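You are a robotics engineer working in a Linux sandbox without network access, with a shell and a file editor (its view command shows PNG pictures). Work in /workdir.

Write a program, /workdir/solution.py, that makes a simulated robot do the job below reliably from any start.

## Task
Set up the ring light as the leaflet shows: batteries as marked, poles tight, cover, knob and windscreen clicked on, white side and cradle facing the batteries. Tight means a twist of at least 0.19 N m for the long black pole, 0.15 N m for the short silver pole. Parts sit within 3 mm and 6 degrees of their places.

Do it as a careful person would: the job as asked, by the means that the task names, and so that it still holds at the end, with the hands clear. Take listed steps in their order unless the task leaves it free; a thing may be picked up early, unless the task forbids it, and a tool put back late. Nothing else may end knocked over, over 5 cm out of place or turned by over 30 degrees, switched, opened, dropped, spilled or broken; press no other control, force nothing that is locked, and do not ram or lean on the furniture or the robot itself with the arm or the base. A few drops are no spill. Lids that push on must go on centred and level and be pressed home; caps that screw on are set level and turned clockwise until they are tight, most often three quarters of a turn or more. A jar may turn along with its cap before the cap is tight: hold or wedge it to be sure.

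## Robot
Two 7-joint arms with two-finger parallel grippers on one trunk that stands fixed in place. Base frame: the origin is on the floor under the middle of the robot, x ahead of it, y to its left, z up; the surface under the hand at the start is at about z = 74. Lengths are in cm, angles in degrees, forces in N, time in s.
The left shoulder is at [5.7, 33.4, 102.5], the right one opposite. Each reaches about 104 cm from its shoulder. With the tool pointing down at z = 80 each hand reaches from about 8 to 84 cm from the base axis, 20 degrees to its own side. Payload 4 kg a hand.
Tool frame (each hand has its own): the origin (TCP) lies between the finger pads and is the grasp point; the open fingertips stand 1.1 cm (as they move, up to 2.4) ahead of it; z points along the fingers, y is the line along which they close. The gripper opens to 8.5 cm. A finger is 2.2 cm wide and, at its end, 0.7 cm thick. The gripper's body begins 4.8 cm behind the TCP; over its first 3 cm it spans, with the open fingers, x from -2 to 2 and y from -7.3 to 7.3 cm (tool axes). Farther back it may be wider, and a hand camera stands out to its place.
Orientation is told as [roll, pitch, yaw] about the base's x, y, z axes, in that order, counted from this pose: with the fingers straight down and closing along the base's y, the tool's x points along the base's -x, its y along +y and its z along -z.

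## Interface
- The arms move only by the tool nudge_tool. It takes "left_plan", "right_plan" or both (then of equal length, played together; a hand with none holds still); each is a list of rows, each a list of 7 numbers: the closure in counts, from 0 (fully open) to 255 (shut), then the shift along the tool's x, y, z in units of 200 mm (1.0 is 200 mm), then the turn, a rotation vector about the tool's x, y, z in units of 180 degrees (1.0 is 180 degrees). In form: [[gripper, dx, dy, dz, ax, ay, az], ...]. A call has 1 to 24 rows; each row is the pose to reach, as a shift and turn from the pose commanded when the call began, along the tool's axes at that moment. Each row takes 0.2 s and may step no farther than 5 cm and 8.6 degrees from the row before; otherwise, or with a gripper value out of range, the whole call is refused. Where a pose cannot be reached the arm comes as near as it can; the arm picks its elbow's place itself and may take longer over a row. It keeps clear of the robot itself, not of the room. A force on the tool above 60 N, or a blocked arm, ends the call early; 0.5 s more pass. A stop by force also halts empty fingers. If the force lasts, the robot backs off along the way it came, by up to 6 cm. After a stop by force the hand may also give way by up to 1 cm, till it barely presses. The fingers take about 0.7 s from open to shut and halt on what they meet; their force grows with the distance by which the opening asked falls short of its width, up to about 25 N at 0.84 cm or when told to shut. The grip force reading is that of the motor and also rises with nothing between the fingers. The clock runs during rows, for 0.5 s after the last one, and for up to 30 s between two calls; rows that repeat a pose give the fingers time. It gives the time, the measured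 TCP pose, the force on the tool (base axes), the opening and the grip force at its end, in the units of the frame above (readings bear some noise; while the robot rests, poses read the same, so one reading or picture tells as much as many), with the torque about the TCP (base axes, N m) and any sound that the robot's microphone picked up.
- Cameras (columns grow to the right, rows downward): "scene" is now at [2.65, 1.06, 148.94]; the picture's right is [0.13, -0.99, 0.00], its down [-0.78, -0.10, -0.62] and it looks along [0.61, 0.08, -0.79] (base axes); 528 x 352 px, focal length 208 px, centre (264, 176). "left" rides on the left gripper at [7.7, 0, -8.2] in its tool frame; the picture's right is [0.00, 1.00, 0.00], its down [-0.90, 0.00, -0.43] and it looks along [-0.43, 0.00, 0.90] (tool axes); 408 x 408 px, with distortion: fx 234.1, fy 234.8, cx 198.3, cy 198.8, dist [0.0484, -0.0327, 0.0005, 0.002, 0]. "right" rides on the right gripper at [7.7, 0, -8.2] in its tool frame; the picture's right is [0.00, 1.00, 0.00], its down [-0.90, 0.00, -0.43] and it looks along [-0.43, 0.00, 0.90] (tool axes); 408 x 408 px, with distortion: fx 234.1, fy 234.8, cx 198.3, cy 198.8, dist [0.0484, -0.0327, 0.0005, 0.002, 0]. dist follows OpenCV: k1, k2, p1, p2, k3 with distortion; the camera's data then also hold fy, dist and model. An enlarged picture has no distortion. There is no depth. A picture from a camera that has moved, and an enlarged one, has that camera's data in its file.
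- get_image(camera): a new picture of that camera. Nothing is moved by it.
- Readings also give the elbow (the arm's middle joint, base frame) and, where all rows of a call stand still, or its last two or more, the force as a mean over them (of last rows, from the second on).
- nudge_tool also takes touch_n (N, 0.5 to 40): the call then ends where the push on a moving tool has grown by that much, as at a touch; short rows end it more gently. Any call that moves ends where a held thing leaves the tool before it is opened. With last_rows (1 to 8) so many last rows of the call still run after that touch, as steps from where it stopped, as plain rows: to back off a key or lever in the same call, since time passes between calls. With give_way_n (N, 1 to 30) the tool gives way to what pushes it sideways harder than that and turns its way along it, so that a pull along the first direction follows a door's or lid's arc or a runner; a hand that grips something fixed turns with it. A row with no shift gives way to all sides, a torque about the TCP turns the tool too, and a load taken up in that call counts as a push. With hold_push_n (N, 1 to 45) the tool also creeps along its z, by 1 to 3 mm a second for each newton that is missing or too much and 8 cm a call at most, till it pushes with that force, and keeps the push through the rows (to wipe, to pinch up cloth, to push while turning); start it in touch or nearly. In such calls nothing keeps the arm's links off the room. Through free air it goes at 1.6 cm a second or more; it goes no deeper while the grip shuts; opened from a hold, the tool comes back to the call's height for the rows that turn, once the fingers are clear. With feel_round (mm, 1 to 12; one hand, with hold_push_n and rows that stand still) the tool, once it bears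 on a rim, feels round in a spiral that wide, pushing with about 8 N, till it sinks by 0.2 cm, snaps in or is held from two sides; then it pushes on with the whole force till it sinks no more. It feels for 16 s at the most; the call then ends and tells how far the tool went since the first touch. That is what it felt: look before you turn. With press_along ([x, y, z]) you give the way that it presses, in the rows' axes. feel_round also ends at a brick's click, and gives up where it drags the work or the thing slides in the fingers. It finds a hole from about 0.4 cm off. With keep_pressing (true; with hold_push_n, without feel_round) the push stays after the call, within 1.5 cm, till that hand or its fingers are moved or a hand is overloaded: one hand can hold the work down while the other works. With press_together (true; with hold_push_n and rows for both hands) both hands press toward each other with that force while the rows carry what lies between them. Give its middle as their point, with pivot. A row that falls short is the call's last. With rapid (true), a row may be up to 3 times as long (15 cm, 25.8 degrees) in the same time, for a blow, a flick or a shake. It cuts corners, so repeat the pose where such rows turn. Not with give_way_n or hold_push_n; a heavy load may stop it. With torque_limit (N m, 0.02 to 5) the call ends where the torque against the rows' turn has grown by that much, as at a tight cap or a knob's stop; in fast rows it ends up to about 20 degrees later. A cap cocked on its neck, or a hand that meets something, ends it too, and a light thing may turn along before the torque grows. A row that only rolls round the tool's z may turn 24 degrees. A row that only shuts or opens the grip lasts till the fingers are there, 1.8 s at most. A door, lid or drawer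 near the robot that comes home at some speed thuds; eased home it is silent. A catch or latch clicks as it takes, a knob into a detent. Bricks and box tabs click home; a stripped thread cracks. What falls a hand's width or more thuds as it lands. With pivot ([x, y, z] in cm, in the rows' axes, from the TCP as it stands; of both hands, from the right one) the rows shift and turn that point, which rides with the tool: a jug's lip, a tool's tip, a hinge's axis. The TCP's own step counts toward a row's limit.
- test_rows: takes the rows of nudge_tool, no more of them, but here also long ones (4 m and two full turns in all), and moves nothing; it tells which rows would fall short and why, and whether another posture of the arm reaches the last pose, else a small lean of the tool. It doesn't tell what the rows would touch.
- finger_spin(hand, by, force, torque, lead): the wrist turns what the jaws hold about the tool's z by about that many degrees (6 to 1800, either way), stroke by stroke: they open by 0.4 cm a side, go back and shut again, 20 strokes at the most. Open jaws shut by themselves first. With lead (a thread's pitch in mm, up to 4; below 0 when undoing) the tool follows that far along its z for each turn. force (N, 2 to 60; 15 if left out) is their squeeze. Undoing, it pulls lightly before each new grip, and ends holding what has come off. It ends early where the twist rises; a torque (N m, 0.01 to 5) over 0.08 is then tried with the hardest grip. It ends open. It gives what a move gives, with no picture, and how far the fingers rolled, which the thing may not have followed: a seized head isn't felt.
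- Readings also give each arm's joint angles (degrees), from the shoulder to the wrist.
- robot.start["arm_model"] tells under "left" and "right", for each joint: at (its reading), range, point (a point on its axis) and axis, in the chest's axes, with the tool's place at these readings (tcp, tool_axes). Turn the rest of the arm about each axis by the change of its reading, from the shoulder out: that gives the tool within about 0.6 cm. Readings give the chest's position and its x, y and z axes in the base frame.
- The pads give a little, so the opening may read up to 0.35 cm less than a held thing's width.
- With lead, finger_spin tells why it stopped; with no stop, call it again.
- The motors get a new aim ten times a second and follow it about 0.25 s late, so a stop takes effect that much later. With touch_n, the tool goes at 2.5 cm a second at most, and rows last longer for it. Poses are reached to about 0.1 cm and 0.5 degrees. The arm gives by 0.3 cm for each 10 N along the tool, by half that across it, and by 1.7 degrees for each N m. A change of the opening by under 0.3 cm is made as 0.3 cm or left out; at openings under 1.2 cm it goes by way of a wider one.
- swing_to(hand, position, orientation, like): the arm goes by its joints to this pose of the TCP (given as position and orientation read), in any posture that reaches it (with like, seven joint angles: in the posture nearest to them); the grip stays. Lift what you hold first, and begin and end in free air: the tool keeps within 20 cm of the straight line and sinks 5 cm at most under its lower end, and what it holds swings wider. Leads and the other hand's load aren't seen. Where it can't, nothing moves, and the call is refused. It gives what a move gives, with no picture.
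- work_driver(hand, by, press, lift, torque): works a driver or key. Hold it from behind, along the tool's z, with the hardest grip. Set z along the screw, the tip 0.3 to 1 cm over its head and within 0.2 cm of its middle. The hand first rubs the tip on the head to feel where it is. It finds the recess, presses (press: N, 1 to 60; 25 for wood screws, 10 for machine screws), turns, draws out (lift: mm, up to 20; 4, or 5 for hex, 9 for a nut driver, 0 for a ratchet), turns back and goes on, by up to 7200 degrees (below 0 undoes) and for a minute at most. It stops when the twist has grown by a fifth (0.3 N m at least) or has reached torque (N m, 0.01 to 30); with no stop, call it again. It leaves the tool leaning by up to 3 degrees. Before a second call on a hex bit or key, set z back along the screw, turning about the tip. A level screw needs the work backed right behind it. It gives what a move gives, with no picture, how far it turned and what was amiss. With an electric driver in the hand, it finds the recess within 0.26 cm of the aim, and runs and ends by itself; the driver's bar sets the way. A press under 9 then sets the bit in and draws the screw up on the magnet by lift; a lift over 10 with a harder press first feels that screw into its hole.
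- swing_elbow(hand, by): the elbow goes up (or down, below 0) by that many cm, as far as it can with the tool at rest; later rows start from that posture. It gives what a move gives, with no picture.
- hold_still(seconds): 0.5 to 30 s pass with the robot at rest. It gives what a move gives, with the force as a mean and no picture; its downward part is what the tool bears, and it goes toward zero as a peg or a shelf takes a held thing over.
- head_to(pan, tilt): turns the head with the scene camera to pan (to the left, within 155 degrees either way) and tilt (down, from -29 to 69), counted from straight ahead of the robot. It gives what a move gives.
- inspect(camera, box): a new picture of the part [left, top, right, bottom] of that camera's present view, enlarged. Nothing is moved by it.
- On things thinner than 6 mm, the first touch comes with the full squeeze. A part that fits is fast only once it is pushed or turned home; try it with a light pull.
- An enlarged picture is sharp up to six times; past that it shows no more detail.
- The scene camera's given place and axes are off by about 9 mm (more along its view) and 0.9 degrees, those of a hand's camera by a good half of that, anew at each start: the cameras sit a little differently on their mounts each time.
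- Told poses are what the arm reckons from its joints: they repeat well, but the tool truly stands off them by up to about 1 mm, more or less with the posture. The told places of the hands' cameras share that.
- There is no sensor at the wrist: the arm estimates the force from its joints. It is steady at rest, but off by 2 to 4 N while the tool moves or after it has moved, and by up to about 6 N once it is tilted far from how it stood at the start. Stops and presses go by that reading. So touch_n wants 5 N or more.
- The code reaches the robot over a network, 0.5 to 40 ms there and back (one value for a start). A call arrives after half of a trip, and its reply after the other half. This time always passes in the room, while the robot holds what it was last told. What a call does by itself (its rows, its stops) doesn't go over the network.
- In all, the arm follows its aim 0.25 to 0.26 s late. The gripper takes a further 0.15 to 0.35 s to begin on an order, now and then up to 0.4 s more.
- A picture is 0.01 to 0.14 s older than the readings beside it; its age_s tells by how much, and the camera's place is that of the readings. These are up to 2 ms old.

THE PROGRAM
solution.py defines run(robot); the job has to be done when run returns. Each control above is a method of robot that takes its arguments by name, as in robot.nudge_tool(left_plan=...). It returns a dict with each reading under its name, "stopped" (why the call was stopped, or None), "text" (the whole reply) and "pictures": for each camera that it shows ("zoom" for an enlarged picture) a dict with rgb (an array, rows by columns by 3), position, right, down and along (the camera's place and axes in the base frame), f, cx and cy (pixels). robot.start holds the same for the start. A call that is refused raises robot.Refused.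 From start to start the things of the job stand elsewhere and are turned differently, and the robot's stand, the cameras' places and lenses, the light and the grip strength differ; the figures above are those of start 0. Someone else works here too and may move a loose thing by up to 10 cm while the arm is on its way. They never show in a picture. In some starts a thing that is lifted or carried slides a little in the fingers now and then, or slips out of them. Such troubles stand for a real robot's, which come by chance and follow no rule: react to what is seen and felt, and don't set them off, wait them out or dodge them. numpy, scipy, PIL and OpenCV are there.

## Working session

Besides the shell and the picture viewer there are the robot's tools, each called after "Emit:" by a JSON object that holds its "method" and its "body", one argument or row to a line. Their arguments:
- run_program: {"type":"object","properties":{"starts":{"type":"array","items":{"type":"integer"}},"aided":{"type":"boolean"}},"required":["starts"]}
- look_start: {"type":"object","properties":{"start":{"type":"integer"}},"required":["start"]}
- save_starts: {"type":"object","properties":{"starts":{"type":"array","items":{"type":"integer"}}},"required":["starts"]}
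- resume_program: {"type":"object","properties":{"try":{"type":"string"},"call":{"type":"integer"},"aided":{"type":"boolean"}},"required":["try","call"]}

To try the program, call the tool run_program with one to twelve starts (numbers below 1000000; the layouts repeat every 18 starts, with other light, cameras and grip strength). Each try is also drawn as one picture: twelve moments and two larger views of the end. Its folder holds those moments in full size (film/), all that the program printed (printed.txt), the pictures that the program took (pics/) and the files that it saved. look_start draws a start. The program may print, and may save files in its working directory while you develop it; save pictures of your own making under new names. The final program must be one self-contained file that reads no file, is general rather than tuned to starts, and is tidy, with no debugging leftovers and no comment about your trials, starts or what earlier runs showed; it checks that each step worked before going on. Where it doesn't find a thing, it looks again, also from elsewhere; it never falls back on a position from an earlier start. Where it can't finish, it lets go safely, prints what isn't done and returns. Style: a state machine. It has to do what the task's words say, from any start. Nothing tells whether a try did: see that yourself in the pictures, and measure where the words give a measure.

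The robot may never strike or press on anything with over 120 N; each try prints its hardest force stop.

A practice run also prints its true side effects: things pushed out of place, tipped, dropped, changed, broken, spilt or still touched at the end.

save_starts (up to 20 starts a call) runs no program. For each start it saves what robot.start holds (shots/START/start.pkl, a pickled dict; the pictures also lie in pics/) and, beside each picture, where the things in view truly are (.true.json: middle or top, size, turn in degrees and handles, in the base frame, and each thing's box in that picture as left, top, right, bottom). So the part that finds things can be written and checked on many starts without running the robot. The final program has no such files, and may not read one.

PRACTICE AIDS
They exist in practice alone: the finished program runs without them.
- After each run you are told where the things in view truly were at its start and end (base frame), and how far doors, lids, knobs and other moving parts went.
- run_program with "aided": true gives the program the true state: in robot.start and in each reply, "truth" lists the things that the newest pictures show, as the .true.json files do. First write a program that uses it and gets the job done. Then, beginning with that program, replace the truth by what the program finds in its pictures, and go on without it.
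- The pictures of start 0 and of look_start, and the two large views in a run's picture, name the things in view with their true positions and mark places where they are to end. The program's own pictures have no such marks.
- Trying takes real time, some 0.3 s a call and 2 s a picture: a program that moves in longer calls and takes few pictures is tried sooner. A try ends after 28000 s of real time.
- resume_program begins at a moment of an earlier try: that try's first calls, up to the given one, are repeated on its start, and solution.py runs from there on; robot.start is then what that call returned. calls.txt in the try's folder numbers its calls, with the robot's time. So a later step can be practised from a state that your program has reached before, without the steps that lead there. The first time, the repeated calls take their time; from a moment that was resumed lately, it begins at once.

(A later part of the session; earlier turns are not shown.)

```bash
cd /workdir && cat src/g_motion.py src/h_grips.py
```

```text
# ----------------------------------------------------------------------------- moving without collisions

LEAST_GAP = 0.04
BULK_MARGIN = 0.4
CRUISE_HEIGHT = TABLE_HEIGHT + 13


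@functools.lru_cache(maxsize=256)
def padded_hand(opening):
    """The hand's balls, with a margin on all but the fingers."""
    balls = hand_balls(opening).copy()
    balls[balls[:, 3] > 0.9, 3] += BULK_MARGIN
    return balls


def placed_balls(body):
    return np.column_stack([apply(body.pose, body.shape.balls[:, :3]), body.shape.balls[:, 3]])


def clearance(bodies, poses, balls, most=1.0, floor=TABLE_HEIGHT):
    """Per pose: the least gap between the balls that ride with it and the bodies or the floor."""
    points = (balls[:, :3] @ poses[:, :3, :3].transpose(0, 2, 1) + poses[:, None, :3, 3]).reshape(-1, 3)
    radii = np.tile(balls[:, 3], len(poses))
    gaps = np.minimum(points[:, 2] - radii - floor, most)
    low, high = (np.ascontiguousarray(points.T + side * (radii + most)) for side in (-1, 1))
    for body in bodies:
        corners = apply(body.pose, np.where(CORNERS < 0, body.shape.low, body.shape.high))[:, :, None]
        near = np.flatnonzero(np.all((high > corners.min(axis=0)) & (low < corners.max(axis=0)), axis=0))
        local = apply(invert(body.pose), points[near])
        for solid in body.shape.solids if len(near) else ():
            close = local[:, 2] - radii[near] < solid.pose[2, 3] + np.abs(solid.pose[2, :3]) @ solid.half + most
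            index = near[close]
            gaps[index] = np.minimum(gaps[index], solid.distance(local[close]) - radii[index])
    return gaps.reshape(len(poses), len(balls)).min(axis=1)


def path_over(arm, start, goal, vias):
    """Closely spaced poses from start over some points to goal; the hand turns between the first and last."""
    ends = arm.drawn_in(np.array([frame(start[:3, :3], vias[0]), frame(goal[:3, :3], vias[-1])]))
    points = np.array([start[:3, 3], *vias, goal[:3, 3]])
    legs = length(np.diff(points, axis=0)) + 1e-3
    shares = np.array([0, 0, *np.cumsum(legs[1:-1]) / legs[1:-1].sum(), 1])
    wrist_turn = np.abs(np.diff(arm.postures(ends), axis=0)).sum()
    effort = np.cumsum([0, *np.maximum(legs / 0.9, np.diff(shares) * wrist_turn / 2.5)])
    samples = np.linspace(0, effort[-1], int(effort[-1]) + 2)
    poses = np.tile(np.eye(4), (len(samples), 1, 1))
    poses[:, :3, 3] = np.column_stack([np.interp(samples, effort, column) for column in points.T])
    poses[:, :3, :3] = arm.turning(*ends, np.interp(samples, effort, shares))
    return arm.drawn_in(poses)


def detours(start, goal, cruise):
    """Lists of points to pass between two poses, the most direct first."""
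    a, b = start[:3, 3], goal[:3, 3]
    lowest = max(a[2], b[2])
    if min(a[2], b[2]) > cruise:
        yield [a, b]
    heights = [max(lowest, cruise) + rise for rise in (0, 5, 10, 16, 24)]
    if length((b - a)[:2]) < 7 and length(turn_of(invert(start) @ goal)) < 50:
        heights.insert(0, lowest)
    for bow, height in itertools.product((0, 10, 20), heights):
        yield [(*a[:2], height), (*(a + b)[:2] / 2 - (bow, 0), height), (*b[:2], height)]
    dice = np.random.default_rng(0)
    for _ in range(40):
        yield [np.append(point[:2] + dice.normal(0, 6, 2), dice.choice(heights)) for point in (a, b)]


def arm_gaps(arm, poses, other):
    """Per pose: the gap between an arm's hand and forearm and the other arm."""
    bearing, _, fore = np.radians(arm.postures(poses)[:, :3]).T
    wrist = arm.shoulder + arm.wrist_offsets(poses)
    along = np.column_stack([np.sin(fore) * np.cos(bearing), np.sin(fore) * np.sin(bearing), np.cos(fore)])
    spine = np.vstack([np.linspace(poses[:, :3, 3], wrist, 5), np.linspace(wrist, wrist - arm.fore * along, 5)])
    balls = other.balls()[::3]
    return (length(spine[:, :, None] - balls[:, :3]) - balls[:, 3]).min(axis=(0, 2)) - 9


def routes(arm, start, goal, bodies, balls, other=None):
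    """Yields free routes as poses one row apart, roomy ones first; rows are short where it is narrow."""
    hang = max((balls[:, 3] - balls[:, :3] @ pose[2, :3]).max() for pose in (start, goal))
    narrow = []
    for vias in detours(start, goal, CRUISE_HEIGHT + hang):
        poses = path_over(arm, start, goal, vias)
        if np.isfinite(arm.strain(poses)[3:-1]).all():
            gaps = clearance(bodies, poses, balls, 3.0)
            if other:
                gaps = np.minimum(gaps, arm_gaps(arm, poses, other))
            easing = 0.1 * np.arange(len(poses)) - 0.3
            if np.all(gaps > np.minimum(1.8, np.minimum(gaps[0] + easing, gaps[-1] + easing[::-1]))):
                yield paced(poses, gaps)
            elif gaps.min() > min(0.35, gaps[0] - 0.05, gaps[-1] - 0.05):
                narrow.append((gaps.min() - np.maximum(1.8 - gaps, 0).sum() / 20, paced(poses, gaps)))
    yield from (route for _, route in ranked(narrow))


def paced(poses, gaps):
    kept = [0]
    for index in range(1, len(poses) - 1):
        step = invert(poses[kept[-1]]) @ poses[index + 1]
        allowed = np.clip(1.5 * gaps[max(kept[-1] - 2, 0):index + 5].min(), 1, ROW_SHIFT)
        if length(step[:3, 3]) > allowed or np.trace(step) < 2 + 2 * np.cos(np.radians(ROW_TURN)):
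            kept.append(index)
    return poses[[*kept[1:], -1]]


def way_out(arm, pose, width, part, bodies):
    """The roomiest opening and poses by which the hand gets clear of a part that it holds; None if there is none."""
    along = apply(invert(pose), placed_balls(part)[:, :3])
    depth = fingertip(width) + 1.8 - along[np.abs(along[:, 0]) < 2.2, 2].min(initial=fingertip(width))
    back, options = -pose[:3, 2], []
    for bother, way in enumerate((back, unit(back + EZ), EZ, back + pose[:3, 0] / 2, back - pose[:3, 0] / 2)):
        poses = arm.drawn_in(np.array([pose, *line(pose, shift(*depth * way) @ pose, 0.7, ROW_TURN)]))
        if np.isfinite(arm.strain(poses[1:])).all():
            for gap in (1.1, 0.8, 0.55, 0.4, 0.3, 2.0, 3.0) if width else (0,):
                opening = round(min(width + 2 * gap, WIDE_OPEN), 1)
                gaps = clearance([*bodies, part] if width else bodies, poses, padded_hand(opening))
                if gaps.min() > -0.1 and gaps[1:].min() > 0:
                    options.append((min(gaps[1:].min(), 0.9) - 0.04 * gap - 0.1 * bother, (opening, poses)))
        if options and ranked(options)[0][0] > 0.25:
            break
    return ranked(options)[0][1] if options else None


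# ----------------------------------------------------------------------------- choosing grips

def ring_pinches():
    for angle in np.arange(-112.5, 113, 22.5):
        outward = turn(angle * EY)[:3, 2]
        point, lever = RING_FACE[:3, 3] + 6.7 * outward, 0.8 * abs(outward[0])
        for side in (-1, 1):
            yield point, side * EY, 2.2, lever
            if angle % 45 == 0:
                yield point, side * outward, 2.65, lever + 2


# Where a part may be pinched: the point, the line of closing, the width there and how poor a hold it is.
PINCHES = {
    'foot': [((*POST, 5.6), side * axis, 1.34, 0) for axis in (EX, EY) for side in (-1, 1)],
    'battery': [((0, 0, 2.5), EY, 1.4, 0), ((0, 0, 1.0), EY, 1.4, 1.2), ((0, 0, 4.0), EY, 1.4, 1.2),
                ((0, 0, 2.5), EZ, 5.0, 1), ((0, 0, 2.5), -EZ, 5.0, 1)],
    'cover': [((0, 0, 2.65), EX, 1.2, 0), ((0, 0, 2.65), EY, 4.3, 0.8), ((0, 0, 1.2), EX, 6.8, 1.5)],
    'knob': [((0, 0, 1.2), EY, 2.4, 0), ((0, 0, 0.9), EZ, 1.8, 1), ((0, 0, 0.9), -EZ, 1.8, 1)],
    'crossbar': [((0, 0, 1.15), EY, 2.8, 0)] + [((x, 0, 0.75), axis, width, 1.5) for x in (-3.0, 3.0)
                                                for axis, width in ((EY, 1.15), (EZ, 1.0), (-EZ, 1.0))],
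    'black pole': [((0, 0, 5.5), EY, 2.5, 0.1), ((0, 0, 3.5), EY, 2.5, 0)],
    'silver pole': [((0, 0, 3.9), EY, 2.5, 0.1), ((0, 0, 2.5), EY, 2.5, 0)],
    'microphone': [((0, 0, z), turn(angle * EZ)[:3, 1], 2.1, 0) for z in (3.6, 5.2) for angle in range(0, 90, 15)],
    'cradle': [((0, 0.45, 7.6), side * axis, width, flaw)
               for axis, width, flaw in ((EY, 0.6, 0), (EX, 3.1, 0.8)) for side in (-1, 1)],
    'windscreen': [((0, 0, 1.7), EY, 3.4, 0)],
    'ring': list(ring_pinches()),
}
# How many turns about its z axis leave a part the same; round parts are tried at 24.
SYMMETRY = {'foot': 1, 'cradle': 1, 'ring': 1, 'cover': 2, 'crossbar': 2, 'microphone': 4}
# How far the fingertips reach past the pinched point and sit beside it, and how poor a hold that is.
BITES = [(reach, beside, flaw + 2 * beside ** 2) for reach, flaw in ((1.7, 0), (0.95, 0.2), (0.53, 0.7))
         for beside in (0, -0.5, 0.5, -0.8, 0.8)]
REGRIP_COST = 2.5


def spins(name):
    count = SYMMETRY.get(name, 24)
    return np.array([turn(360 * index / count * EZ) for index in range(count)])


@functools.cache
def grips(name):
    """The tool poses, in a part's own axes, at which the hand fits round it; their widths and flaws."""
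    part, found = Body(name, SHAPES[name], frame()), []
    for point, closing, width, flaw in PINCHES[name]:
        approach = -EX if abs(closing[2]) > 0.99 else unit(np.cross(np.cross(closing, -EZ), closing))
        pinch = frame_along(approach, np.cross(closing, approach), point)
        tilts = range(0, 360, 360 if abs(closing[2]) > 0.99 and name not in SYMMETRY else 15)
        options = [(pinch @ turn(tilt * EY) @ shift(beside, 0, reach - fingertip(width)), width, flaw + poor)
                   for tilt in tilts for reach, beside, poor in BITES]
        gaps = clearance([part], np.array([option[0] for option in options]), hand_balls(width + 0.6), floor=-99)
        found += itertools.compress(options, gaps > 0.12)
    return tuple(np.array(column) for column in zip(*found))


def pose_costs(arms, bodies, poses, openings, lift=0.0):
    """Per arm and tool pose: how awkward and cramped it is; infinite if the hand can't come, lift or leave."""
    costs = np.full((len(arms), len(poses)), np.inf)
    index = np.flatnonzero(poses[:, 2, 2] < 0.3)
    for cost, arm in zip(costs, arms if len(index) else ()):
        cost[index] = np.maximum(arm.strain(poses[index]), arm.strain(shift(z=lift) @ poses[index]))
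    tilt = angle_between(poses[:, :3, 2], -EZ)
    costs += tilt / 70 + 4 * ramp(tilt, 62, 105)
    for rise, back in ((0, 0), (0.5, 0), (lift, 0), (0, 2.5), (0, 5)):
        for opening in np.unique(openings):
            index = np.flatnonzero(np.isfinite(costs).any(axis=0) & (openings == opening))
            gaps = clearance(bodies, shift(z=rise) @ poses[index] @ shift(z=-back), padded_hand(opening), 0.8)
            costs[:, index] += np.where(gaps > LEAST_GAP, (rise + back > 0) * ramp(gaps, 0.8, 0) ** 2, np.inf)
    return costs


class Holds:
    """All ways to hold a part that is at some pose: the tool poses by grip and spin, and their costs by arm."""

    def __init__(self, arms, bodies, part, lift, wanted=True):
        grip_poses, widths, _ = grips(part.name)
        pose = part.pose if part.name in SYMMETRY else frame_along(part.pose[:3, 2], EZ + EX / 99, part.pose[:3, 3])
        self.part, self.lift = part, lift
        self.poses = pose @ spins(part.name) @ grip_poses[:, None]
        self.costs = np.full((len(arms), *self.poses.shape[:2]), np.inf)
        wanted, count = np.broadcast_to(wanted, len(widths)), self.poses.shape[1]
        self.costs[:, wanted] = pose_costs(arms, bodies, self.poses[wanted].reshape(-1, 4, 4),
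                                           np.repeat(widths[wanted] + 0.6, count), lift).reshape(len(arms), -1, count)

    @property
    def usable(self):
        return np.isfinite(self.costs).any(axis=(0, 2))


def transfer_costs(source, target):
    """Per arm and grip: the cost of taking a part from one pose to another."""
    return source.costs.min(axis=2) + target.costs.min(axis=2) + grips(source.part.name)[2]


@dataclasses.dataclass
class Transfer:
    """One arm picks a part up and puts it down, in its seat (final) or somewhere on the way there."""
    arm: Arm
    part: Body
    width: float
    grip: np.ndarray  # the tool's pose in the axes of the part as it lies
    lift: float
    target: np.ndarray
    held: np.ndarray  # the part's pose in the tool's axes, spun as it is to be put down
    cost: float
    final: bool = False


def cheapest(*transfers):
    return min(filter(None, transfers), key=lambda transfer: transfer.cost, default=None)


class Planner:
    """Finds transfers that bring parts to their seats; whim is noise on the costs, to vary a retry."""

    def __init__(self, arms, bodies, whim=0.0):
        self.arms, self.bodies, self.whim = arms, bodies, whim

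    def around(self, part):
        return [body for body in self.bodies if body is not part]

    def holds(self, part, pose, lift, wanted=True):
        return Holds(self.arms, self.around(part), part.at(pose), lift, wanted)

    def transfer(self, part, source, target):
        """The cheapest transfer between two poses whose ways are all free."""
        bodies, (_, widths, _) = self.around(part), grips(part.name)
        whims = self.whim * np.random.default_rng().random((len(self.arms), len(widths)))
        for _ in range(12):
            costs = transfer_costs(source, target) + whims
            number, grip = np.unravel_index(costs.argmin(), costs.shape)
            if np.isinf(costs[number, grip]):
                break
            arm, ends = self.arms[number], []
            for holds in (source, target):
                spin = holds.costs[number, grip].argmin()
                if way_out(arm, holds.poses[grip, spin], widths[grip], holds.part, bodies):
                    ends.append(holds.poses[grip, spin])
                else:
                    holds.costs[number][resembles(holds.poses, holds.poses[grip, spin])] += 1.5
            if len(ends) == 2:
                held = invert(ends[1]) @ target.part.pose
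                balls = np.vstack([padded_hand(widths[grip]), placed_balls(part.at(held))])
                start, goal = (shift(z=holds.lift) @ end for holds, end in zip((source, target), ends))
                if next(routes(arm, start, goal, bodies, balls), None) is not None:
                    return Transfer(arm, part, widths[grip], invert(part.pose) @ ends[0], source.lift,
                                    target.part.pose, held, costs[number, grip])
                for holds, end in zip((source, target), ends):
                    holds.costs[number][resembles(holds.poses, end)] += 1.5
        return None

    def resting_poses(self, part):
        """Groups of poses in which a part could be put down for a while, the handiest group first."""
        bodies, yaws = self.around(part), [turn(angle * EZ) for angle in range(0, 360, 45)]
        if part.name in HOLDERS:
            return [[body.pose @ shift(*at, BOARD_TOP) @ yaw for yaw in yaws[::2 if part.name == 'cradle' else 1]]
                    for body in bodies if body.name == 'holders' for at in HOLDERS[part.name]]
        boards = [body for body in bodies if body.name == 'board']
        grid = [(x, y, BOARD_TOP) for x in spread(BOARD_SIZE[0] / 2 - 3, 1.5) for y in spread(BOARD_SIZE[1] / 2 - 3, 1.5)]
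        spots = np.vstack([apply(board.pose, grid) for board in boards])
        room = np.min([body.distance(spots + height * EZ) - height / 5 for body in bodies if body not in boards
                       for height in (0.5, 5, 10)], axis=0)
        merit = np.minimum(room, 6) - np.max([length(spots - arm.shoulder) for arm in self.arms], axis=0) / 6
        groups = []
        for _ in range(4):
            spot = spots[merit.argmax()]
            merit -= 5 * ramp(length(spots - spot), 20, 0)
            poses = []
            for up in stances(part.name)[0]:
                stance = invert(frame_along(up, EX)) @ shift(*-part.shape.centre)
                balls = placed_balls(part.at(stance))
                poses += [shift(*spot + (balls[:, 3] - balls[:, 2]).max() * EZ) @ yaw @ stance
                          for yaw in yaws[:1 if part.name not in SYMMETRY and abs(up[2]) > 0.99 else 8]
                          if up[2] > -0.5 and not (up[2] > 0.5 and part.name in ('battery', 'microphone'))]
            groups.append(poses)
        return groups

    def has_room(self, part, pose):
        others = [body for body in self.around(part)
                  if body.name != 'board' and not (body.name == 'holders' and part.name in HOLDERS)]
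        return clearance(others, pose[None], part.shape.balls)[0] > 0.7

    def staged(self, part, source, onward):
        """A transfer to the resting pose for which its own cost and the onward cost add up to the least."""
        options = []
        for group in self.resting_poses(part) if source.usable.any() else ():
            for pose in (pose for pose in group if self.has_room(part, pose)):
                later = onward(pose) + REGRIP_COST
                if np.isfinite(later):
                    rest = self.holds(part, pose, source.lift, source.usable)
                    options.append((-transfer_costs(source, rest).min() - later, rest, later))
            if options and -ranked(options)[0][0] < source.costs.min() + REGRIP_COST + 4.5:
                break
        for _, rest, later in ranked(options)[:5]:
            transfer = self.transfer(part, source, rest)
            if transfer:
                return dataclasses.replace(transfer, cost=transfer.cost + later)
        return None

    def source(self, part):
        return self.holds(part, part.pose, 2.8 if part.name in HOLDERS else 1.8)

    def bring(self, part, goal, hover):
        """The next transfer on a part's way to its seat."""
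        source, seat = self.source(part), self.holds(part, goal, hover)

        def onward(pose):
            righting = 20 if pose[2, 2] > part.pose[2, 2] + 0.5 else np.inf
            return min(transfer_costs(self.holds(part, pose, source.lift, seat.usable), seat).min(), righting)

        direct = self.transfer(part, source, seat)
        direct = direct and dataclasses.replace(direct, final=True)
        if not seat.usable.any() or direct and direct.cost < source.costs.min() + seat.costs.min() + 4:
            return direct
        return cheapest(direct, self.staged(part, source, onward))

    def set_aside(self, part, place):
        """A transfer that takes a part well away from a place and from the foot."""
        foot = next(body for body in self.bodies if body.name == 'foot')

        def onward(pose):
            if length((part.at(pose).centre - place)[:2]) < length((part.centre - place)[:2]) + 5:
                return np.inf
            return 3 * ramp(part.at(pose).distance(apply(foot.pose, (*POST, 12))), 22, 10) + 1 - pose[2, 2]

        return self.staged(part, self.source(part), onward)

    def next_transfer(self, part, goal, hover, loose):
        """The part's next transfer, or that of another loose part that is in its way or would be shut in by it."""
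        best, seated = self.bring(part, goal, hover), part.at(goal)
        others = [other for other in loose if other is not part]
        for place in (part.centre, seated.centre):
            for _, other in ranked((-other.distance(place), other) for other in others)[:2]:
                if (not best or best.cost > 7) and other.distance(place) < 16:
                    freed = Planner(self.arms, self.around(other)).bring(part, goal, hover)
                    aside = freed and self.set_aside(other, place)
                    best = cheapest(best, aside and dataclasses.replace(aside, cost=aside.cost + freed.cost))
        for other in others if best and best.final else ():
            if seated.distance(other.centre) < 8:
                later = Planner(self.arms, [*self.around(part), seated]).source(other).costs.min()
                if later > self.source(other).costs.min() + 2:
                    return self.set_aside(other, seated.centre) or best
        return best


def resembles(poses, pose):
    """Per pose: whether it is turned by less than 10 degrees from the given one."""
    return np.einsum('...ij,ij->...', poses[..., :3, :3], pose[:3, :3]) > 1 + 2 * np.cos(np.radians(10))
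```

```bash
cd /workdir && cat dev/ds.py dev/t1.py dev/p1.py dev/d1.py dev/ed.py; cat dev/t1.sh dev/p1.sh dev/exp.sh; ls dev
```

```text
"""offline access to the survey datasets"""
import os
os.environ['OMP_NUM_THREADS']=os.environ['OPENBLAS_NUM_THREADS']='1'
import pickle,glob,sys,time
sys.path.insert(0,'/workdir/dev')
from mont import mont
def log(*a): pass
for f in sorted(glob.glob('/workdir/src/[a-y]_*.py')): exec(compile(open(f).read(),f,'exec'))
cv2.setNumThreads(1)
np.set_printoptions(precision=2,suppress=True,linewidth=200)
NAMES={'ring light foot':'foot','crossbar':'crossbar','small light ring':'ring','phone cradle':'cradle','microphone':'microphone','battery':'battery','battery cover':'cover','dimmer knob':'knob','long black pole':'black pole','short silver pole':'silver pole','foam windscreen':'windscreen','battery parts board':'board','ring parts board':'board'}
def dataset(s):
    d=pickle.load(open(glob.glob(f'/workdir/runs/01[678]_start{s}/shots.pkl')[0],'rb'))
    class R: start=d['start']
    link=Link(R); arms={k:Arm(link,k) for k in SIDES}; cams={k:Camera(k) for k in('left','right','scene')}; views=[]
    for c in d['shots']:
        link.readings=c['read']; v=View(cams[c['cam']],c,arms); v.tag=c['tag']; views.append(v)
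        if v.tag=='survey': v.camera.learn_white(v.rgb)
    return views,[dict(t,name=NAMES[t['name']],full=t['name'],centre=t['centre'][:2]+[74.55] if 'board' in t['name'] else t['centre']) for t in d['truth'] if t['name'] in NAMES],cams,arms
def miss(b,truth):
    c=[t for t in truth if t['name']==b.name]
    t=min(c,key=lambda t:length(t['centre']-b.centre)); return b.centre-t['centre'],t
def draw(v,bodies,around=None,r=6,size=200):
    im=v.rgb[:,:,::-1].copy(); k=1; o=np.zeros(2)
    if around is not None:
        p,z=v.project(np.array(around,float)); w=r*v.f/z; k=size/2/w; o=p-w
        im=cv2.warpAffine(im,np.array([[k,0,-k*o[0]],[0,k,-k*o[1]]]),(size,size),flags=cv2.INTER_CUBIC)
    for b in bodies:
        for s in sightings([b],[v],bodies):
            for u in (v.project(apply(b.pose,s.points))[0]-o)*k: cv2.circle(im,(int(u[0]*16),int(u[1]*16)),9,(255,0,255),-1,cv2.LINE_AA,4)
    return im
def true_body(t):
    b=Body(t['name'],SHAPES[t['name']]); R=turn(t['yaw']*EZ); b.pose=shift(*(np.array(t['centre'])-apply(R,b.shape.centre)))@R
    if t['name'] in SUPPORTS: b.pose[2,3]=74
    return b
def calibrated(s):
    allv,truth,cams,arms=dataset(s); views=[v for v in allv if v.tag in('survey','foot')]
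    known=[true_body(t) for t in truth if t['name'] in SUPPORTS]
    for r in range(2): fit({k:stiffness((1,1,.005,.01,.01,5)) for k in known},views,scatters=(.7,.6,.5,.4)*(1-r)+NARROWING,adjust='cameras')
    return allv,[v for v in allv if v.tag=='survey'],truth,known
exec(open('/workdir/dev/ds.py').read())
for s in map(int,sys.argv[1:]):
    allv,truth,cams,arms=dataset(s); views=[v for v in allv if v.tag=='survey']; known=[]; print('== start',s); out=[]
    for name in('foot','board','board','ring','cradle','crossbar','cover','windscreen','knob','battery','battery','battery','black pole','microphone','silver pole'):
        t=time.time(); res=Search(name,views,known,74.0).results(); t1=time.time()-t
        if not res: print(name,'none'); continue
        b=res[0][1]; known.append(b); out.append((res,t1))
        if name in SUPPORTS:
            fit({k:stiffness(LEVEL) for k in known},views,scatters=(.7,.6,.5,.4)+NARROWING,adjust='cameras')
    fit({k:stiffness(LEVEL) for k in known[:3]},views,known[3:],adjust='cameras')
    for b,(res,t1) in zip(known,out):
        name=b.name; e,tr=miss(b,truth); wrong=[r[0] for r in res if length(miss(r[1],truth)[0])>2.5]; tilt=angle_between(b.pose[:3,2],EZ)
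        other=[r[0] for r in res if length(r[1].centre-b.centre)<2.5 and angle_between(r[1].pose[:3,2],b.pose[:3,2])>25]
        print('%-14s %.1fs sup %.2f/%.2f n%d'%(name,t1,res[0][0],*support(b,views,known)),e,'yaw %.0f/%.0f tilt %.0f/%d'%(heading(b.pose[:,2 if name=='battery' else 0]),tr['yaw'],tilt,tr['tilt']),'wrong',np.array(wrong[:1]),'other',np.array(other[:1]),'BAD' if length(e)>.3 or name!='battery' and abs(tilt-tr['tilt'])>8 else 'CLOSE' if max(wrong[:1]+other[:1]+[0])>.9*res[0][0] else '')
    for name in('racks','holders'):
        o=ranked((support(b,views,known)[0],b) for b in[Body(name,SHAPES[name],k.pose@turn(a*EZ)) for k in known[1:3] for a in(0,180)]); known.append(o[0][1])
        t=[t for t in truth if t['full'].startswith('battery parts' if name=='racks' else 'ring parts')][0]
        print(name,np.array([x[0] for x in o]),'BAD' if length(o[0][1].pose[:2,3]-t['centre'][:2])>1 or abs(wrap(heading(o[0][1].pose[:,0])-t['yaw']))>5 else 'CLOSE' if o[1][0]>.7*o[0][0] else '')
    pickle.dump([(b.name,b.pose) for b in known],open(f'/workdir/v/layout{s%18}.pkl','wb'))
exec(open('/workdir/dev/ds.py').read())
ST=[('battery',shift(*b,2.33)@turn(90*EY)@shift(z=-2.5),2) for b in BAYS]+[('cover',shift(-2.5,-3,1.6),2.3),('knob',shift(*KNOB_SHAFT,1.9),2),('crossbar',shift(*POST,4.6),3.8),('black pole',shift(*POST,6.2),2.2),('silver pole',shift(*POST,13.25),2.2),('cradle',shift(-10.5,5.5,5),2.8),('microphone',shift(10.5,5.5,5),2.8),('windscreen',shift(10.5,5.5,11.2),3),('ring',shift(*POST,18.3),2.8)]
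for s in map(int,sys.argv[1:]):
    d=pickle.load(open(glob.glob(f'/workdir/runs/01[678]_start{s+18}/shots.pkl')[0],'rb'))
    class R: start=d['start']
    link=Link(R); arms=[Arm(link,k) for k in SIDES]
    B=[Body(n,SHAPES[n],p) for n,p in pickle.load(open(f'v/layout{s}.pkl','rb'))]; foot=B[0]
    back=max(placed_balls(b)[:,0].max()+(8 if b.name=='board' else 3) for b in B)
    B.append(Body('behind',Shape(Box((40,160),(0,12),'any')),shift(back+20,0,74)))
    if s in(13,16,17): foot.pose=shift(-4.5 if s<17 else -2.7)@foot.pose
    done=[]; out=[]
    for name,seat,hover in ST:
        part=[b for b in B if b.name==name and b not in done][0]; done.append(part); t=time.time(); txt=''
        for i in range(4):
            P=Planner(arms,B); T=P.next_transfer(part,foot.pose@seat,hover,[b for b in B if b.name in PINCHES and b is not foot and b not in done])
            if not T: txt+=' FAIL'; break
            txt+=' ('+T.part.name+')' if T.part is not part else ''; txt+=' %s%.0f>%.0f/%.1f'%(T.arm.side[0].upper(),angle_between((T.part.pose@T.grip)[:3,2],-EZ),angle_between((T.target@invert(T.held))[:3,2],-EZ),T.cost)
            T.part.pose=T.target
            if T.final: break
        part.pose=foot.pose@seat; out.append(name[:3]+txt+(' %.0fs'%(time.time()-t) if time.time()-t>4 else ''))
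    print(s,'|'.join(o for o in out if o.count('/')!=1 or float(o.split('/')[1][:3])>2.4),flush=True)

import pickle,time,os
np.set_printoptions(precision=2,suppress=True,linewidth=200)
def looking(eye,target,side):
    """tool pose whose camera is at eye, looks at target and stands out toward side"""
    along=unit(np.subtract(target,eye)); return frame_along(along,np.cross(along,side),eye)@invert(CAMERA_MOUNT)
def survey_poses(s,y0=0):
    m=np.array([1,s,1])
    return [looking(np.array(e)*m+y0*EY,np.array(t)*m+y0*EY,np.array(d)*m) for e,t,d in(
        ((56,6,109),(62,26,74),(0,-1,0)),((69,12,110),(54,8,74),(1,0,0)),((78,28,110),(63,26,74),(1,0,0)),((62,44,109),(62,22,74),(0,1,0)),((38,48,114),(64,-4,84),(-.4,1,0)))]
def run(robot):
    LOG=open('log.txt','w'); log=lambda *a: print(*a,file=LOG,flush=True)
    link=Link(robot); arms={s:Arm(link,s) for s in SIDES}; shots=[]; truth={}
    def shot(cam,box,tag):
        t=time.time(); r=link.call('inspect',camera=cam,box=[int(v) for v in box]); c=dict(r['pictures']['zoom'])
        c.update(cam=cam,tag=tag,read={k:v for k,v in link.readings.items() if k not in('pictures','text','truth')}); shots.append(c)
        for x in r.get('truth') or []: truth[x['name'],tuple(np.round(x['centre'][:2]))]=x
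        log('shot',cam,tag,'%.1f'%(time.time()-t))
    c=robot.start['pictures']['scene']; y0=c['position'][1]+c['along'][1]*(74-c['position'][2])/c['along'][2]
    for s,a in arms.items():
        T=a.pose; T[2,3]=108; a.move(T,4); shot(s,[0,0,408,408],'survey')
        a.swing(survey_poses(a.sign,y0)[-1]); log('swing',link.readings['t'],a.reading('joint angles'))
    for s,a in arms.items():
        P=list(a.drawn_in(np.array(survey_poses(a.sign,y0))))
        for G in P[-2::-1]+P[-1:]:
            S=a.pose; q=a.postures(np.array([S,G])); n=int(max(length(G[:3,3]-S[:3,3])/4.4,abs(q[0]-q[1])[[0,3,4,5]].sum()/9,1))+1
            while True:
                sh=np.arange(1,n+1)/n; poses=np.array([frame(R,S[:3,3]+k*(G[:3,3]-S[:3,3])) for R,k in zip(a.turning(S,G,sh),sh)])
                if max(length(turn_of(invert(p)@q_)) for p,q_ in zip(poses,poses[1:]))<8: break
                n+=1
            if G is P[0]: t=time.time(); log(link.call('test_rows',**{s+'_plan':a.rows(poses[-24:])})['text'],time.time()-t)
            a.follow(poses); log(s,link.readings['t'],a.pose[:3,3]-G[:3,3],a.reading('joint angles'),q[1],a.strain(G[None]))
            shot(s,[0,0,408,408],'survey')
    c=robot.start['pictures']['scene']
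    def head(p,w,tag):
        d=np.array(p)-c['position']; z=d@c['along']; u=np.array([d@c['right'],d@c['down']])/z*c['f']+[c['cx'],c['cy']]; w=max(29.5,w/z*c['f'])
        shot('scene',[u[0]-1.5*w,u[1]-w,u[0]+1.5*w,u[1]+w],tag)
    for y in(y0-24,y0+24): head((60,y,76),23,'survey')
    for x in list(truth.values()):
        if x['name'] in('ring light foot','microphone','dimmer knob','short silver pole'):
            r=max(x['size'])*.7; head(x['centre'],r,x['name'])
            for s,a in arms.items():
                p=apply(invert(a.pose@CAMERA_MOUNT),x['centre']); w=max(34,r/p[2]*234); u=np.clip(p[:2]/p[2]*234+200,w,408-w); shot(s,[*(u-w),*(u+w)],x['name'])
    for s,a in arms.items():
        a.set_opening(2.5); shot(s,[90,180,310,400],'pads')
    a.set_opening(0); log('grip',a.reading('grasp_force'),link.readings['t'])
    pickle.dump(dict(shots=shots,truth=list(truth.values()),start={k:v for k,v in robot.start.items() if k!='truth'}),open('shots.pkl','wb'))
def sub(f,a,b):
    f='/workdir/src/'+[x for x in __import__('os').listdir('/workdir/src') if x.startswith(f+'_')][0]
    s=open(f).read(); assert s.count(a)==1,(f,a,s.count(a)); open(f,'w').write(s.replace(a,b))
def cut(f,a,b,new):
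    f='/workdir/src/'+[x for x in __import__('os').listdir('/workdir/src') if x.startswith(f+'_')][0]
    s=open(f).read(); assert s.count(a)==1,(f,a,s.count(a)); i=s.index(a); j=s.index(b,i+1) if b else len(s); open(f,'w').write(s[:i]+new+s[j:])
cd /workdir; (python dev/t1.py 18 19 20 21 22 23 24 25 26 > v/t1a.txt 2>&1 & python dev/t1.py 27 28 29 30 31 32 33 34 35 > v/t1b.txt 2>&1; wait); cat v/t1a.txt v/t1b.txt | grep -E "==|BAD|CLOSE|none|Error" | cut -c1-150 | awk '/^==/{s=$3;next}{print s,$0}'
cd /workdir; python dev/p1.py 0 1 2 3 4 5 6 7 8 > v/a.txt 2>&1 & python dev/p1.py 9 10 11 12 13 14 15 16 17 > v/b.txt 2>&1; wait; cat v/a.txt v/b.txt
#!/bin/bash
# exp.sh file : builds an experiment as solution.py
cd /workdir; cat src/a_geometry.py dev/lib0.py <(echo 'def unit(v): v=np.asarray(v,float); return v/np.maximum(np.linalg.norm(v,axis=-1,keepdims=True),1e-12)') dev/lib1.py $1 > solution.py
col.py
d1.py
ds.py
e1.py
e2.py
e3.py
e4.py
e5.py
e6.py
e7.py
ed.py
exp.sh
lay.py
lib0.py
lib1.py
measure.py
mont.py
p1.py
p1.sh
p2.py
shapes_p.py
sv.py
t1.py
t1.sh
t2.py
t3.py
t4.py
t5.py
t6.py
t7.py
truth.py
```

```bash
cd /workdir && cat dev/lib0.py dev/lib1.py; cat dev/e5.py | head -80; ls runs | tail -30; ls runs/012_start3; cat runs/012_start3/log.txt 2>/dev/null | cut -c1-400 | head -40
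```

```text
import time, os, pickle
import numpy as np, cv2
from scipy.spatial.transform import Rotation as Rot
R0=np.diag([-1.,1.,-1.])
def rpy(a): return Rot.from_euler('xyz',a,degrees=True).as_matrix()@R0
class B:
    def __init__(s,robot):
        s.r=robot; s.last=robot.start; s.grip={'left':0,'right':0}
    def pose(s,h): return np.array(s.last[h+'_position'],float), rpy(s.last[h+'_orientation'])
    def move(s,goals,**kw):
        while True:
            n=1; d={}
            for h,(p,R) in goals.items():
                p0,Ra=s.pose(h)
                dp=Ra.T@(np.array(p)-p0); rv=Rot.from_matrix(Ra.T@R).as_rotvec(degrees=True)
                d[h]=(dp,rv); n=max(n,int(np.ceil(max(np.linalg.norm(dp)/4.5,np.linalg.norm(rv)/8))))
            m=min(n,24)
            pl={h+'_plan':[[s.grip[h],*map(float,dp*k/n/20),*map(float,rv*k/n/180)] for k in range(1,m+1)] for h,(dp,rv) in d.items()}
            s.last=s.r.nudge_tool(**pl,**kw)
            if m==n or s.last['stopped']: return s.last
def unit(v): v=np.asarray(v,float); return v/np.linalg.norm(v)
def Rz(a): return Rot.from_euler('z',a,degrees=True).as_matrix()
def Ry(a): return Rot.from_euler('y',a,degrees=True).as_matrix()
def Rx(a): return Rot.from_euler('x',a,degrees=True).as_matrix()
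def wrap(a): return (a+180)%360-180
LIM=np.array([175,126,175,145,175,117,175.])
def iks(h,p,R,swivels=(0,15,-15,30,-30,50,-50)):
    sg=1 if h=='left' else -1
    S=np.array([6,33*sg,102.5]);a,b=42.08,31.43
    W=np.array(p)-30.95*R[:,2];d=np.linalg.norm(W-S)
    if d>a+b-0.1 or d<25: return []
    u=(W-S)/d; up=unit(np.array([0,0,1.])-u*u[2]); sd=np.cross(up,u)*sg
    x=(a*a-b*b+d*d)/(2*d); r=np.sqrt(a*a-x*x); out=[]
    for sw in swivels:
        E=x*u+r*(np.cos(np.radians(sw))*up+np.sin(np.radians(sw))*sd)
        az=np.degrees(np.arctan2(E[1],E[0])); q2=np.degrees(np.arccos(E[2]/a))
        if abs(wrap(az-np.degrees(np.arctan2(u[1],u[0]))))>100: az=wrap(az+180);q2=-q2
        M=Rz(az)@Ry(q2); f=M.T@(W-S-E)/b
        q3=np.degrees(np.arctan2(f[1],f[0]));q4=np.degrees(np.arccos(np.clip(f[2],-1,1)))
        N=(M@Rz(q3)@Ry(q4)).T@R@Rz(180)
        q5,q6,q7=np.degrees([np.arctan2(N[1,2],N[0,2]),np.arccos(np.clip(N[2,2],-1,1)),np.arctan2(N[2,1],-N[2,0])])
        for q in ([-sg*az,q2,sg*q3,q4,sg*q5,q6,sg*q7],[-sg*az,q2,sg*q3,q4,wrap(sg*q5+180),-q6,wrap(sg*q7+180)]):
            q=np.array(q)
            if np.all(abs(q)<LIM-3): out.append((abs(sw)+0.3*abs(q[4]),q))
    return [q for c,q in sorted(out,key=lambda t:t[0])]
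def to_rpy(R): return Rot.from_matrix(R@R0).as_euler('xyz',degrees=True)
CAMP=np.array([7.7,0,-8.2]); CAMR=np.array([[0,1,0],[-.9028,0,-.43],[-.43,0,.9028]]).T
def lookpose(target,dist,az,el,roll=0):
    """camera at azimuth az, elevation el from target; fingers below the view when roll=0"""
    d=Rz(az)@Ry(-el)@np.array([1.,0,0]); along=-d; right=Rz(az)@np.array([0,1.,0]); down=np.cross(along,right)
    C=np.c_[right,down,along]@Rz(roll); R=C@CAMR.T
    u,_,vt=np.linalg.svd(R);R=u@vt
    return np.array(target)+dist*d-R@CAMP,R
LOG=open('log.txt','w') if os.getcwd().startswith('/workdir/runs') else None
np.set_printoptions(precision=2,suppress=True,linewidth=200)
def log(*a): print(*a,file=LOG,flush=True)
class B(B):
    shots=[]
    def swing(s,h,p,R):
        q=iks(h,p,R)
        if not q: log('noik',h,p); return False
        t=time.time();t0=s.last['t']
        try: s.last=s.r.swing_to(hand=h,position=list(map(float,p)),orientation=list(map(float,to_rpy(R))),like=list(map(float,q[0])))
        except s.r.Refused as e: log('refused',e); return False
        pp,RR=s.pose(h)
        log('swing',h,'%.1f %.1f'%(time.time()-t,s.last['t']-t0),q[0].round(),np.round(s.last[h+'_joint angles']),pp-p,s.last['stopped'])
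        return True
    def shot(s,h,tag,box=None):
        r=s.r.get_image(camera=h) if box is None else s.r.inspect(camera=h,box=[int(v) for v in box])
        c=dict(list(r['pictures'].values())[0]); c['tag']=tag;c['hand']=h;c['read']={k:v for k,v in s.last.items() if k not in('pictures','text','truth')}
        c['truth']=r.get('truth'); c['text']=r['text']
        s.shots.append(c); return c
    def zoom(s,h,tag,target,radius):
        p,R=s.pose(h); c=(R@CAMR).T@(np.array(target)-p-R@CAMP)
        u=c[:2]/c[2]*234.1+198.5; w=min(203,max(34,radius/c[2]*234.1)); u=np.clip(u,w,408-w)
        return s.shot(h,tag,[u[0]-w,u[1]-w,u[0]+w,u[1]+w])
    def save(s): pickle.dump(s.shots,open('shots.pkl','wb'))
# experiment helpers on 4x4 poses (after a_geometry + lib0)
def DOWN(yaw,p=(0,0,0)): return frame(rpy([0,0,yaw]),p)
def P(x,y,z,yaw): return shift(x,y,z)@turn((0,0,yaw))
class X(B):
    def __init__(s,robot):
        B.__init__(s,robot); s.n=0
    def T(s,h): p,R=s.pose(h); return frame(R,p)
    def rep(s,h,tag):
        r=s.last; extra={k:v for k,v in r.items() if not k.startswith(('left','right','chest','head ','stops','stopped in')) and k not in('t','text','pictures','truth','stopped')}
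        log('%-9s t=%.1f'%(tag,r['t']),np.array(r[h+'_position']),np.array(r[h+'_orientation']),'F',np.array(r[h+'_contact_force']),'M',np.array(r[h+'_ft_torque']),'w',r[h+'_opening'],r[h+'_grasp_force'],'q7',round(r[h+'_joint angles'][6]),extra or "",(r["stopped"] or "").replace("stopped in row","row")[:110])
    def mv(s,h,T,tag=None,**k):
        s.move({h:(T[:3,3],T[:3,:3])},**k)
        e=length(s.T(h)[:3,3]-T[:3,3])
        if tag or s.last['stopped'] or e>.3: s.rep(h,tag or 'mv%.1f'%e)
    def g(s,h,c,tag=None):
        s.grip[h]=c; s.last=s.r.nudge_tool(**{h+'_plan':[[c,0,0,0,0,0,0]]})
        if tag: s.rep(h,tag)
    def w(s,h,cm,tag=None): s.g(h,int(255*(1-cm/8.5)),tag)
    def press(s,h,f,rows=8,tag='press',**k):
        s.last=s.r.nudge_tool(**{h+'_plan':[[s.grip[h],0,0,0,0,0,0]]*rows},hold_push_n=f,**k); s.rep(h,tag+str(f))
    def pick(s,h,T,w,c=255,up=100):
        s.grip[h]=int(255*(1-w/8.5)); U=T.copy();U[2,3]=up
        s.mv(h,U); s.mv(h,T@shift(z=-3)); s.mv(h,T,touch_n=8); s.g(h,c,'grip'); s.mv(h,shift(z=4)@T); s.mv(h,U)
    def away(s,h,w,up=100):
        s.w(h,w); T=s.T(h); s.mv(h,T@shift(z=-3)); U=s.T(h);U[2,3]=max(up,U[2,3]); s.mv(h,U)
    def head(s,tag,target,radius):
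        c=s.r.start['pictures']['scene'] if 'scene' in s.r.start.get('pictures',{}) else s.cam()
        d=np.array(target)-c['position']; z=d@c['along']; u=np.array([d@c['right'],d@c['down']])/z*c['f']+[c['cx'],c['cy']]; w=max(29.5,radius/z*c['f'])
        s.r.inspect(camera='scene',box=[int(u[0]-1.5*w),int(u[1]-w),int(u[0]+1.5*w),int(u[1]+w)])
    def cam(s):
        if not hasattr(s,'_c'): s._c=s.r.get_image(camera='scene')['pictures']['scene']
        return s._c
    def truth(s,*names):
        r=s.r.get_image(camera='scene')
        for t in r.get('truth',[]):
            if any(n in t['name'] for n in names): log('   truth',t['name'],t['centre'],t['yaw'],t['tilt'],{k:v for k,v in t.items() if k not in('name','centre','yaw','tilt','size','box','foot_top_z')})

    def where(s,h,name,near):
        r=s.r.get_image(camera=h); c=[t for t in r['truth'] if t['name']==name]
        t=min(c,key=lambda t:length(np.array(t['centre'][:2])-near[:2])); log('where',name,t['centre'],t['yaw'],t['tilt'])
        return np.array(t['centre']),t['yaw']
def run(robot):
    b=X(robot); F=P(63.5,-3,74,-90); L='left';R='right'
    b.grip[R]=160
    def see(t,c,r=4): b.zoom(L,t,c,r)
    for f in(24,26,28,31,35,40,45): b.press(R,f,5); b.truth('wind','foot')
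    b.away(R,4.5,97); b.truth('wind','micro','foot')
    b.mv(R,DOWN(150,[60,-20,105]))
    b.mv(L,DOWN(-90,[55,20,105]))
    # ring by its side, tool tilted 45
    Rg=P(68.6,-30.4,75.1,-81); a=np.radians(45); d=np.array([np.cos(a),0,np.sin(a)])
    g=frame_along(-d,[0,0,1],np.array([0,0,10.6])+8.0*d)
    T=Rg@g; b.grip[R]=100; b.mv(R,shift(x=-5,z=8)@T,'pre'); b.mv(R,T@shift(z=-5)); b.mv(R,T,touch_n=8); b.g(R,255,'grip'); b.mv(R,shift(z=4)@T,'lift'); b.mv(R,shift(x=-4,z=21)@T)
    G=F@shift(0,5.5,18.2)@g; b.mv(R,shift(z=3.5)@G,'above'); b.zoom(R,'own',(69,-3,96),9); b.mv(R,G,'touch',touch_n=6); b.press(R,8,press_along=list(map(float,-b.T(R)[2,:3])));b.press(R,16,press_along=list(map(float,-b.T(R)[2,:3])))
    b.w(R,4.5); b.mv(R,b.T(R)@shift(z=-6),'back'); b.truth('ring'); b.mv(R,DOWN(120,[56,-30,105]))
    b.save()
005_start17
005_start9
006_start0
007_start0
008_start0
009_start3
010_start3
011_start3
012_start3
013_start3
014_start3
015_start3
016_start23
017_start18
017_start20
017_start22
017_start24
017_start26
017_start27
017_start29
017_start30
017_start35
018_start19
018_start21
018_start25
018_start28
018_start31
018_start32
018_start33
018_start34
calls.txt
film
film.png
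log.txt
pics
printed.txt
shots.pkl
solution.py
where short silver pole [56.5, -20.3, 78.6] 40.0 0
grip      t=381.1 [ 56.42 -20.33  78.41] [  0.1   0.1 179.9] F [ 0.1 -1.8  1.2] M [ 0.29  0.31 -0.11] w 2.6 41.4 q7 -18  
above     t=389.1 [69.03 -2.96 92.59] [  -0.1    0.  -109.8] F [ 0.9 -0.6  0.4] M [0.03 0.11 0.01] w 2.6 41.9 q7 43  
touch     t=390.8 [68.98 -3.11 90.87] [  -0.1   -0.1 -109.8] F [ 0.7 -0.7  1.5] M [-0.12  0.16 -0.02] w 2.6 41.5 q7 42 row 1 (right hand): the force on the tool changed by as much as was asked; the commanded pose now lies on the  
press6    t=392.9 [68.98 -3.1  90.86] [   0.    -0.1 -109.8] F [-0.5 -3.   5.3] M [-0.14  0.22  0.  ] w 2.6 41.9 q7 42  
spin      t=457.1 [69.03 -3.03 90.59] [ 0.6 -0.1 49.9] F [ 0.2 -1.5  0.4] M [ 0.03  0.01 -0.07] w 3.88 0.1 q7 -153  {'fingers rolled': 920.0, 'strokes': 6}
   truth ring light foot [63.5, -3.0, 77.8] -90.0 0 {}
   truth long black pole [69.0, -3.0, 84.4] 89.0 0 {}
   truth short silver pole [69.0, -3.0, 90.8] -91.0 0 {}
where microphone [62.9, -17.5, 79.3] 156.0 0
grip      t=468.1 [ 62.86 -17.51  80.6 ] [ -0.2   0.4 156. ] F [ 2.2 -1.9  1.3] M [0.24 0.36 0.01] w 2.09 42.0 q7 -45  
above     t=472.1 [ 69.06 -13.5   88.19] [   0.2    0.  -179.8] F [ 2.1 -2.2  1.2] M [ 0.21  0.5  -0.23] w 2.09 41.4 q7 -22  
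touch     t=474.2 [ 68.92 -13.49  84.54] [  0.1  -0.1 179.7] F [-0.8 -1.6  5.7] M [ 0.11  0.17 -0.22] w 2.09 42.1 q7 -23  
press5    t=476.3 [ 68.96 -13.48  84.54] [  0.1  -0.1 179.7] F [-0.2 -1.3  4.3] M [ 0.1   0.15 -0.2 ] w 2.09 41.9 q7 -23  
press12   t=478.4 [ 68.99 -13.49  84.52] [  0.1   0.2 179.7] F [-1.4 -1.8 11.6] M [ 0.02  0.19 -0.21] w 2.09 42.0 q7 -23  
press22   t=480.5 [ 69.06 -13.5   84.5 ] [  0.    0.3 179.8] F [-4.9 -3.3 21.8] M [ 0.    0.34 -0.17] w 2.09 41.9 q7 -23  
mv1.5     t=482.9 [ 68.96 -13.48  85.94] [  0.1  -0.2 179.8] F [ 1.6 -2.1 -0.7] M [ 0.07  0.12 -0.13] w 3.23 0.0 q7 -23  
   truth ring light foot [63.5, -3.0, 77.8] -90.0 0 {}
   truth microphone [69.1, -13.5, 83.2] -180.0 0 {}
where foam windscreen [63.8, -40.5, 77.0] -89.0 0
grip      t=494.3 [ 63.75 -40.52  78.36] [  -0.2   -0.1 -179.9] F [ 1.  -0.6  0.5] M [ 0.07  0.12 -0.01] w 3.21 1.2 q7 0  
above     t=500.8 [ 68.99 -13.5   92.58] [   0.1   -0.2 -179.8] F [ 1.7 -0.3  1.7] M [-0.12  0.23 -0.09] w 3.21 2.0 q7 -21  
touch     t=503.3 [ 68.99 -13.49  88.41] [  0.1   0.4 179.6] F [ 1.5 -1.1  3.4] M [ 0.04  0.1  -0.1 ] w 3.51 20.5 q7 -22 row 2 (right hand): the force on the tool changed by as much as was asked; the commanded pose now lies on the  {'heard': 'snap'}
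press4    t=506.5 [ 68.98 -13.47  88.41] [  0.1   0.5 179.6] F [ 1.2 -0.5  4.8] M [-0.07  0.1  -0.1 ] w 3.51 20.7 q7 -22  
   truth ring light foot [63.5, -3.0, 77.8] -90.0 0 {}
   truth foam windscreen [69.1, -13.5, 87.1] -90.0 0 {}
press8    t=508.6 [ 69.   -13.47  88.4 ] [  0.1   0.5 179.6] F [ 0.3 -0.8  8.3] M [-0.09  0.19 -0.1 ] w 3.51 20.3 q7 -22  
press12   t=510.7 [ 69.1  -13.51  88.41] [  0.    0.7 179.6] F [-0.4 -1.1 12.1] M [-0.09  0.13 -0.08] w 3.51 20.7 q7 -22  
   truth ring light foot [63.5, -3.0, 77.8] -90.0 0 {}
   truth foam windscreen [69.2, -13.5, 87.1] -90.0 0 {}
press16   t=512.9 [ 69.12 -13.51  88.4 ] [  0.    0.9 179.6] F [-0.7 -1.4 15.7] M [-0.12  0.15 -0.08] w 3.51 21.2 q7 -22  
press22   t=515.0 [ 69.28 -13.49  88.3 ] [ -0.1   1.3 179.6] F [-0.3 -2.7 20.9] M [ 0.02  0.02 -0.1 ] w 3.51 21.5 q7 -22  
   truth ring light foot [63.5, -3.0, 77.8] -90.0 0 {}
   truth foam windscreen [69.4, -13.5, 87.1] -90.0 2 {}
mv1.5     t=517.8 [ 69.   -13.39  89.75] [  0.    0.3 179.6] F [ 0.1 -2.  -0.5] M [ 0.13  0.11 -0.1 ] w 4.56 0.1 q7 -22  
   truth ring light foot [63.5, -3.0, 77.8] -90.0 0 {}
   truth microphone [69.1, -13.5, 83.2] -179.0 0 {}
   truth foam windscreen [69.1, -13.5, 87.1] -89.0 0 {}
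```

View /workdir/start0/pics/000_scene.png

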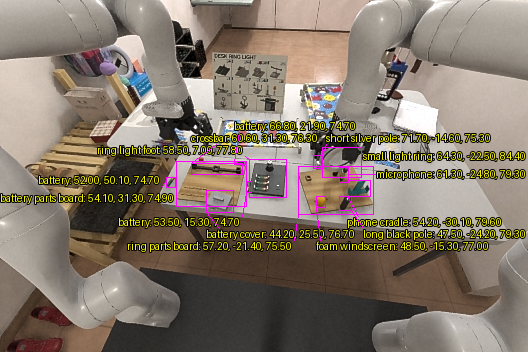

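```bash
cd /workdir && cat dev/lay.py dev/p2.py dev/mont.py; ls v | head -80; cat runs/012_start3/calls.txt | tail -5; cat runs/018_start34/printed.txt | head
```

```text
exec(open('/workdir/dev/ds.py').read())
C=dict(dark=(40,40,40),wood=(90,160,200),green=(60,140,40),orange=(20,120,240),red=(30,30,220),yellow=(0,220,255),teal=(150,140,0),grey=(170,150,150),white=(255,255,255),metal=(255,120,255),any=(0,90,0))
def plan_view(bodies,k=5.5):
    im=np.full((int(58*k),int(112*k),3),215,np.uint8); items=[]
    for b in bodies:
        for so in b.shape.all_solids:
            for p in so.pieces(): P=apply(b.pose@so.pose,p); items.append((P[:,2].max(),P,so.colour))
    for z,P,c in sorted(items,key=lambda t:t[0]):
        h=cv2.convexHull(np.rint(np.c_[60-P[:,1],92-P[:,0]]*k).astype(np.int32)); cv2.fillConvexPoly(im,h,C[c])
        if c in('wood','dark'): cv2.polylines(im,[h],True,(110,110,110))
    return im
if __name__=='__main__':
    cv2.imwrite('v/a.png',mont([plan_view([Body(n,SHAPES[n],p) for n,p in pickle.load(open(f'v/layout{s}.pkl','rb'))]) for s in range(18)],3,None,[str(s) for s in range(18)]))
import sys; sys.argv=['x']
exec(open('/workdir/dev/p1.py').read())
def load(s):
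    d=pickle.load(open(glob.glob(f'/workdir/runs/01[678]_start{s+18}/shots.pkl')[0],'rb'))
    class R: start=d['start']
    link=Link(R); arms=[Arm(link,k) for k in SIDES]
    B=[Body(n,SHAPES[n],p) for n,p in pickle.load(open(f'v/layout{s}.pkl','rb'))]
    back=max(placed_balls(b)[:,0].max()+(8 if b.name=='board' else 3) for b in B)
    B.append(Body('behind',Shape(Box((40,160),(0,12),'any')),shift(back+20,0,74)))
    return arms,B
#!/usr/bin/env python3
"""mont.py out cols height files..."""
import sys, cv2, numpy as np, os
def mont(ims, cols, h=None, labels=None):
    if h: ims=[cv2.resize(i,(int(round(i.shape[1]*h/i.shape[0])),h),interpolation=cv2.INTER_CUBIC if h>i.shape[0] else cv2.INTER_AREA) for i in ims]
    W=max(i.shape[1] for i in ims); H=max(i.shape[0] for i in ims)
    rows=(len(ims)+cols-1)//cols
    out=np.zeros((rows*H,cols*W,3),np.uint8)
    for k,i in enumerate(ims):
        r,c=divmod(k,cols); out[r*H:r*H+i.shape[0],c*W:c*W+i.shape[1]]=i
        if labels: cv2.putText(out,labels[k],(c*W+3,r*H+13),0,0.42,(0,255,255),1)
    return out
if __name__=='__main__':
    fs=sys.argv[4:]
    cv2.imwrite(sys.argv[1],mont([cv2.imread(f) for f in fs],int(sys.argv[2]),int(sys.argv[3]),[os.path.basename(f)[:-4] for f in fs]))
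a.png
a.txt
b.png
b.txt
c.png
layout0.pkl
layout1.pkl
layout10.pkl
layout11.pkl
layout12.pkl
layout13.pkl
layout14.pkl
layout15.pkl
layout16.pkl
layout17.pkl
layout2.pkl
layout3.pkl
layout4.pkl
layout5.pkl
layout6.pkl
layout7.pkl
layout8.pkl
layout9.pkl
t1a.txt
t1b.txt
251 517.0 s nudge_tool
252 517.8 s nudge_tool
253 518.7 s nudge_tool
254 518.7 s get_image
255 518.7 s inspect
```

```bash
cd /workdir && python dev/lay.py
```

```text
(no output)
```

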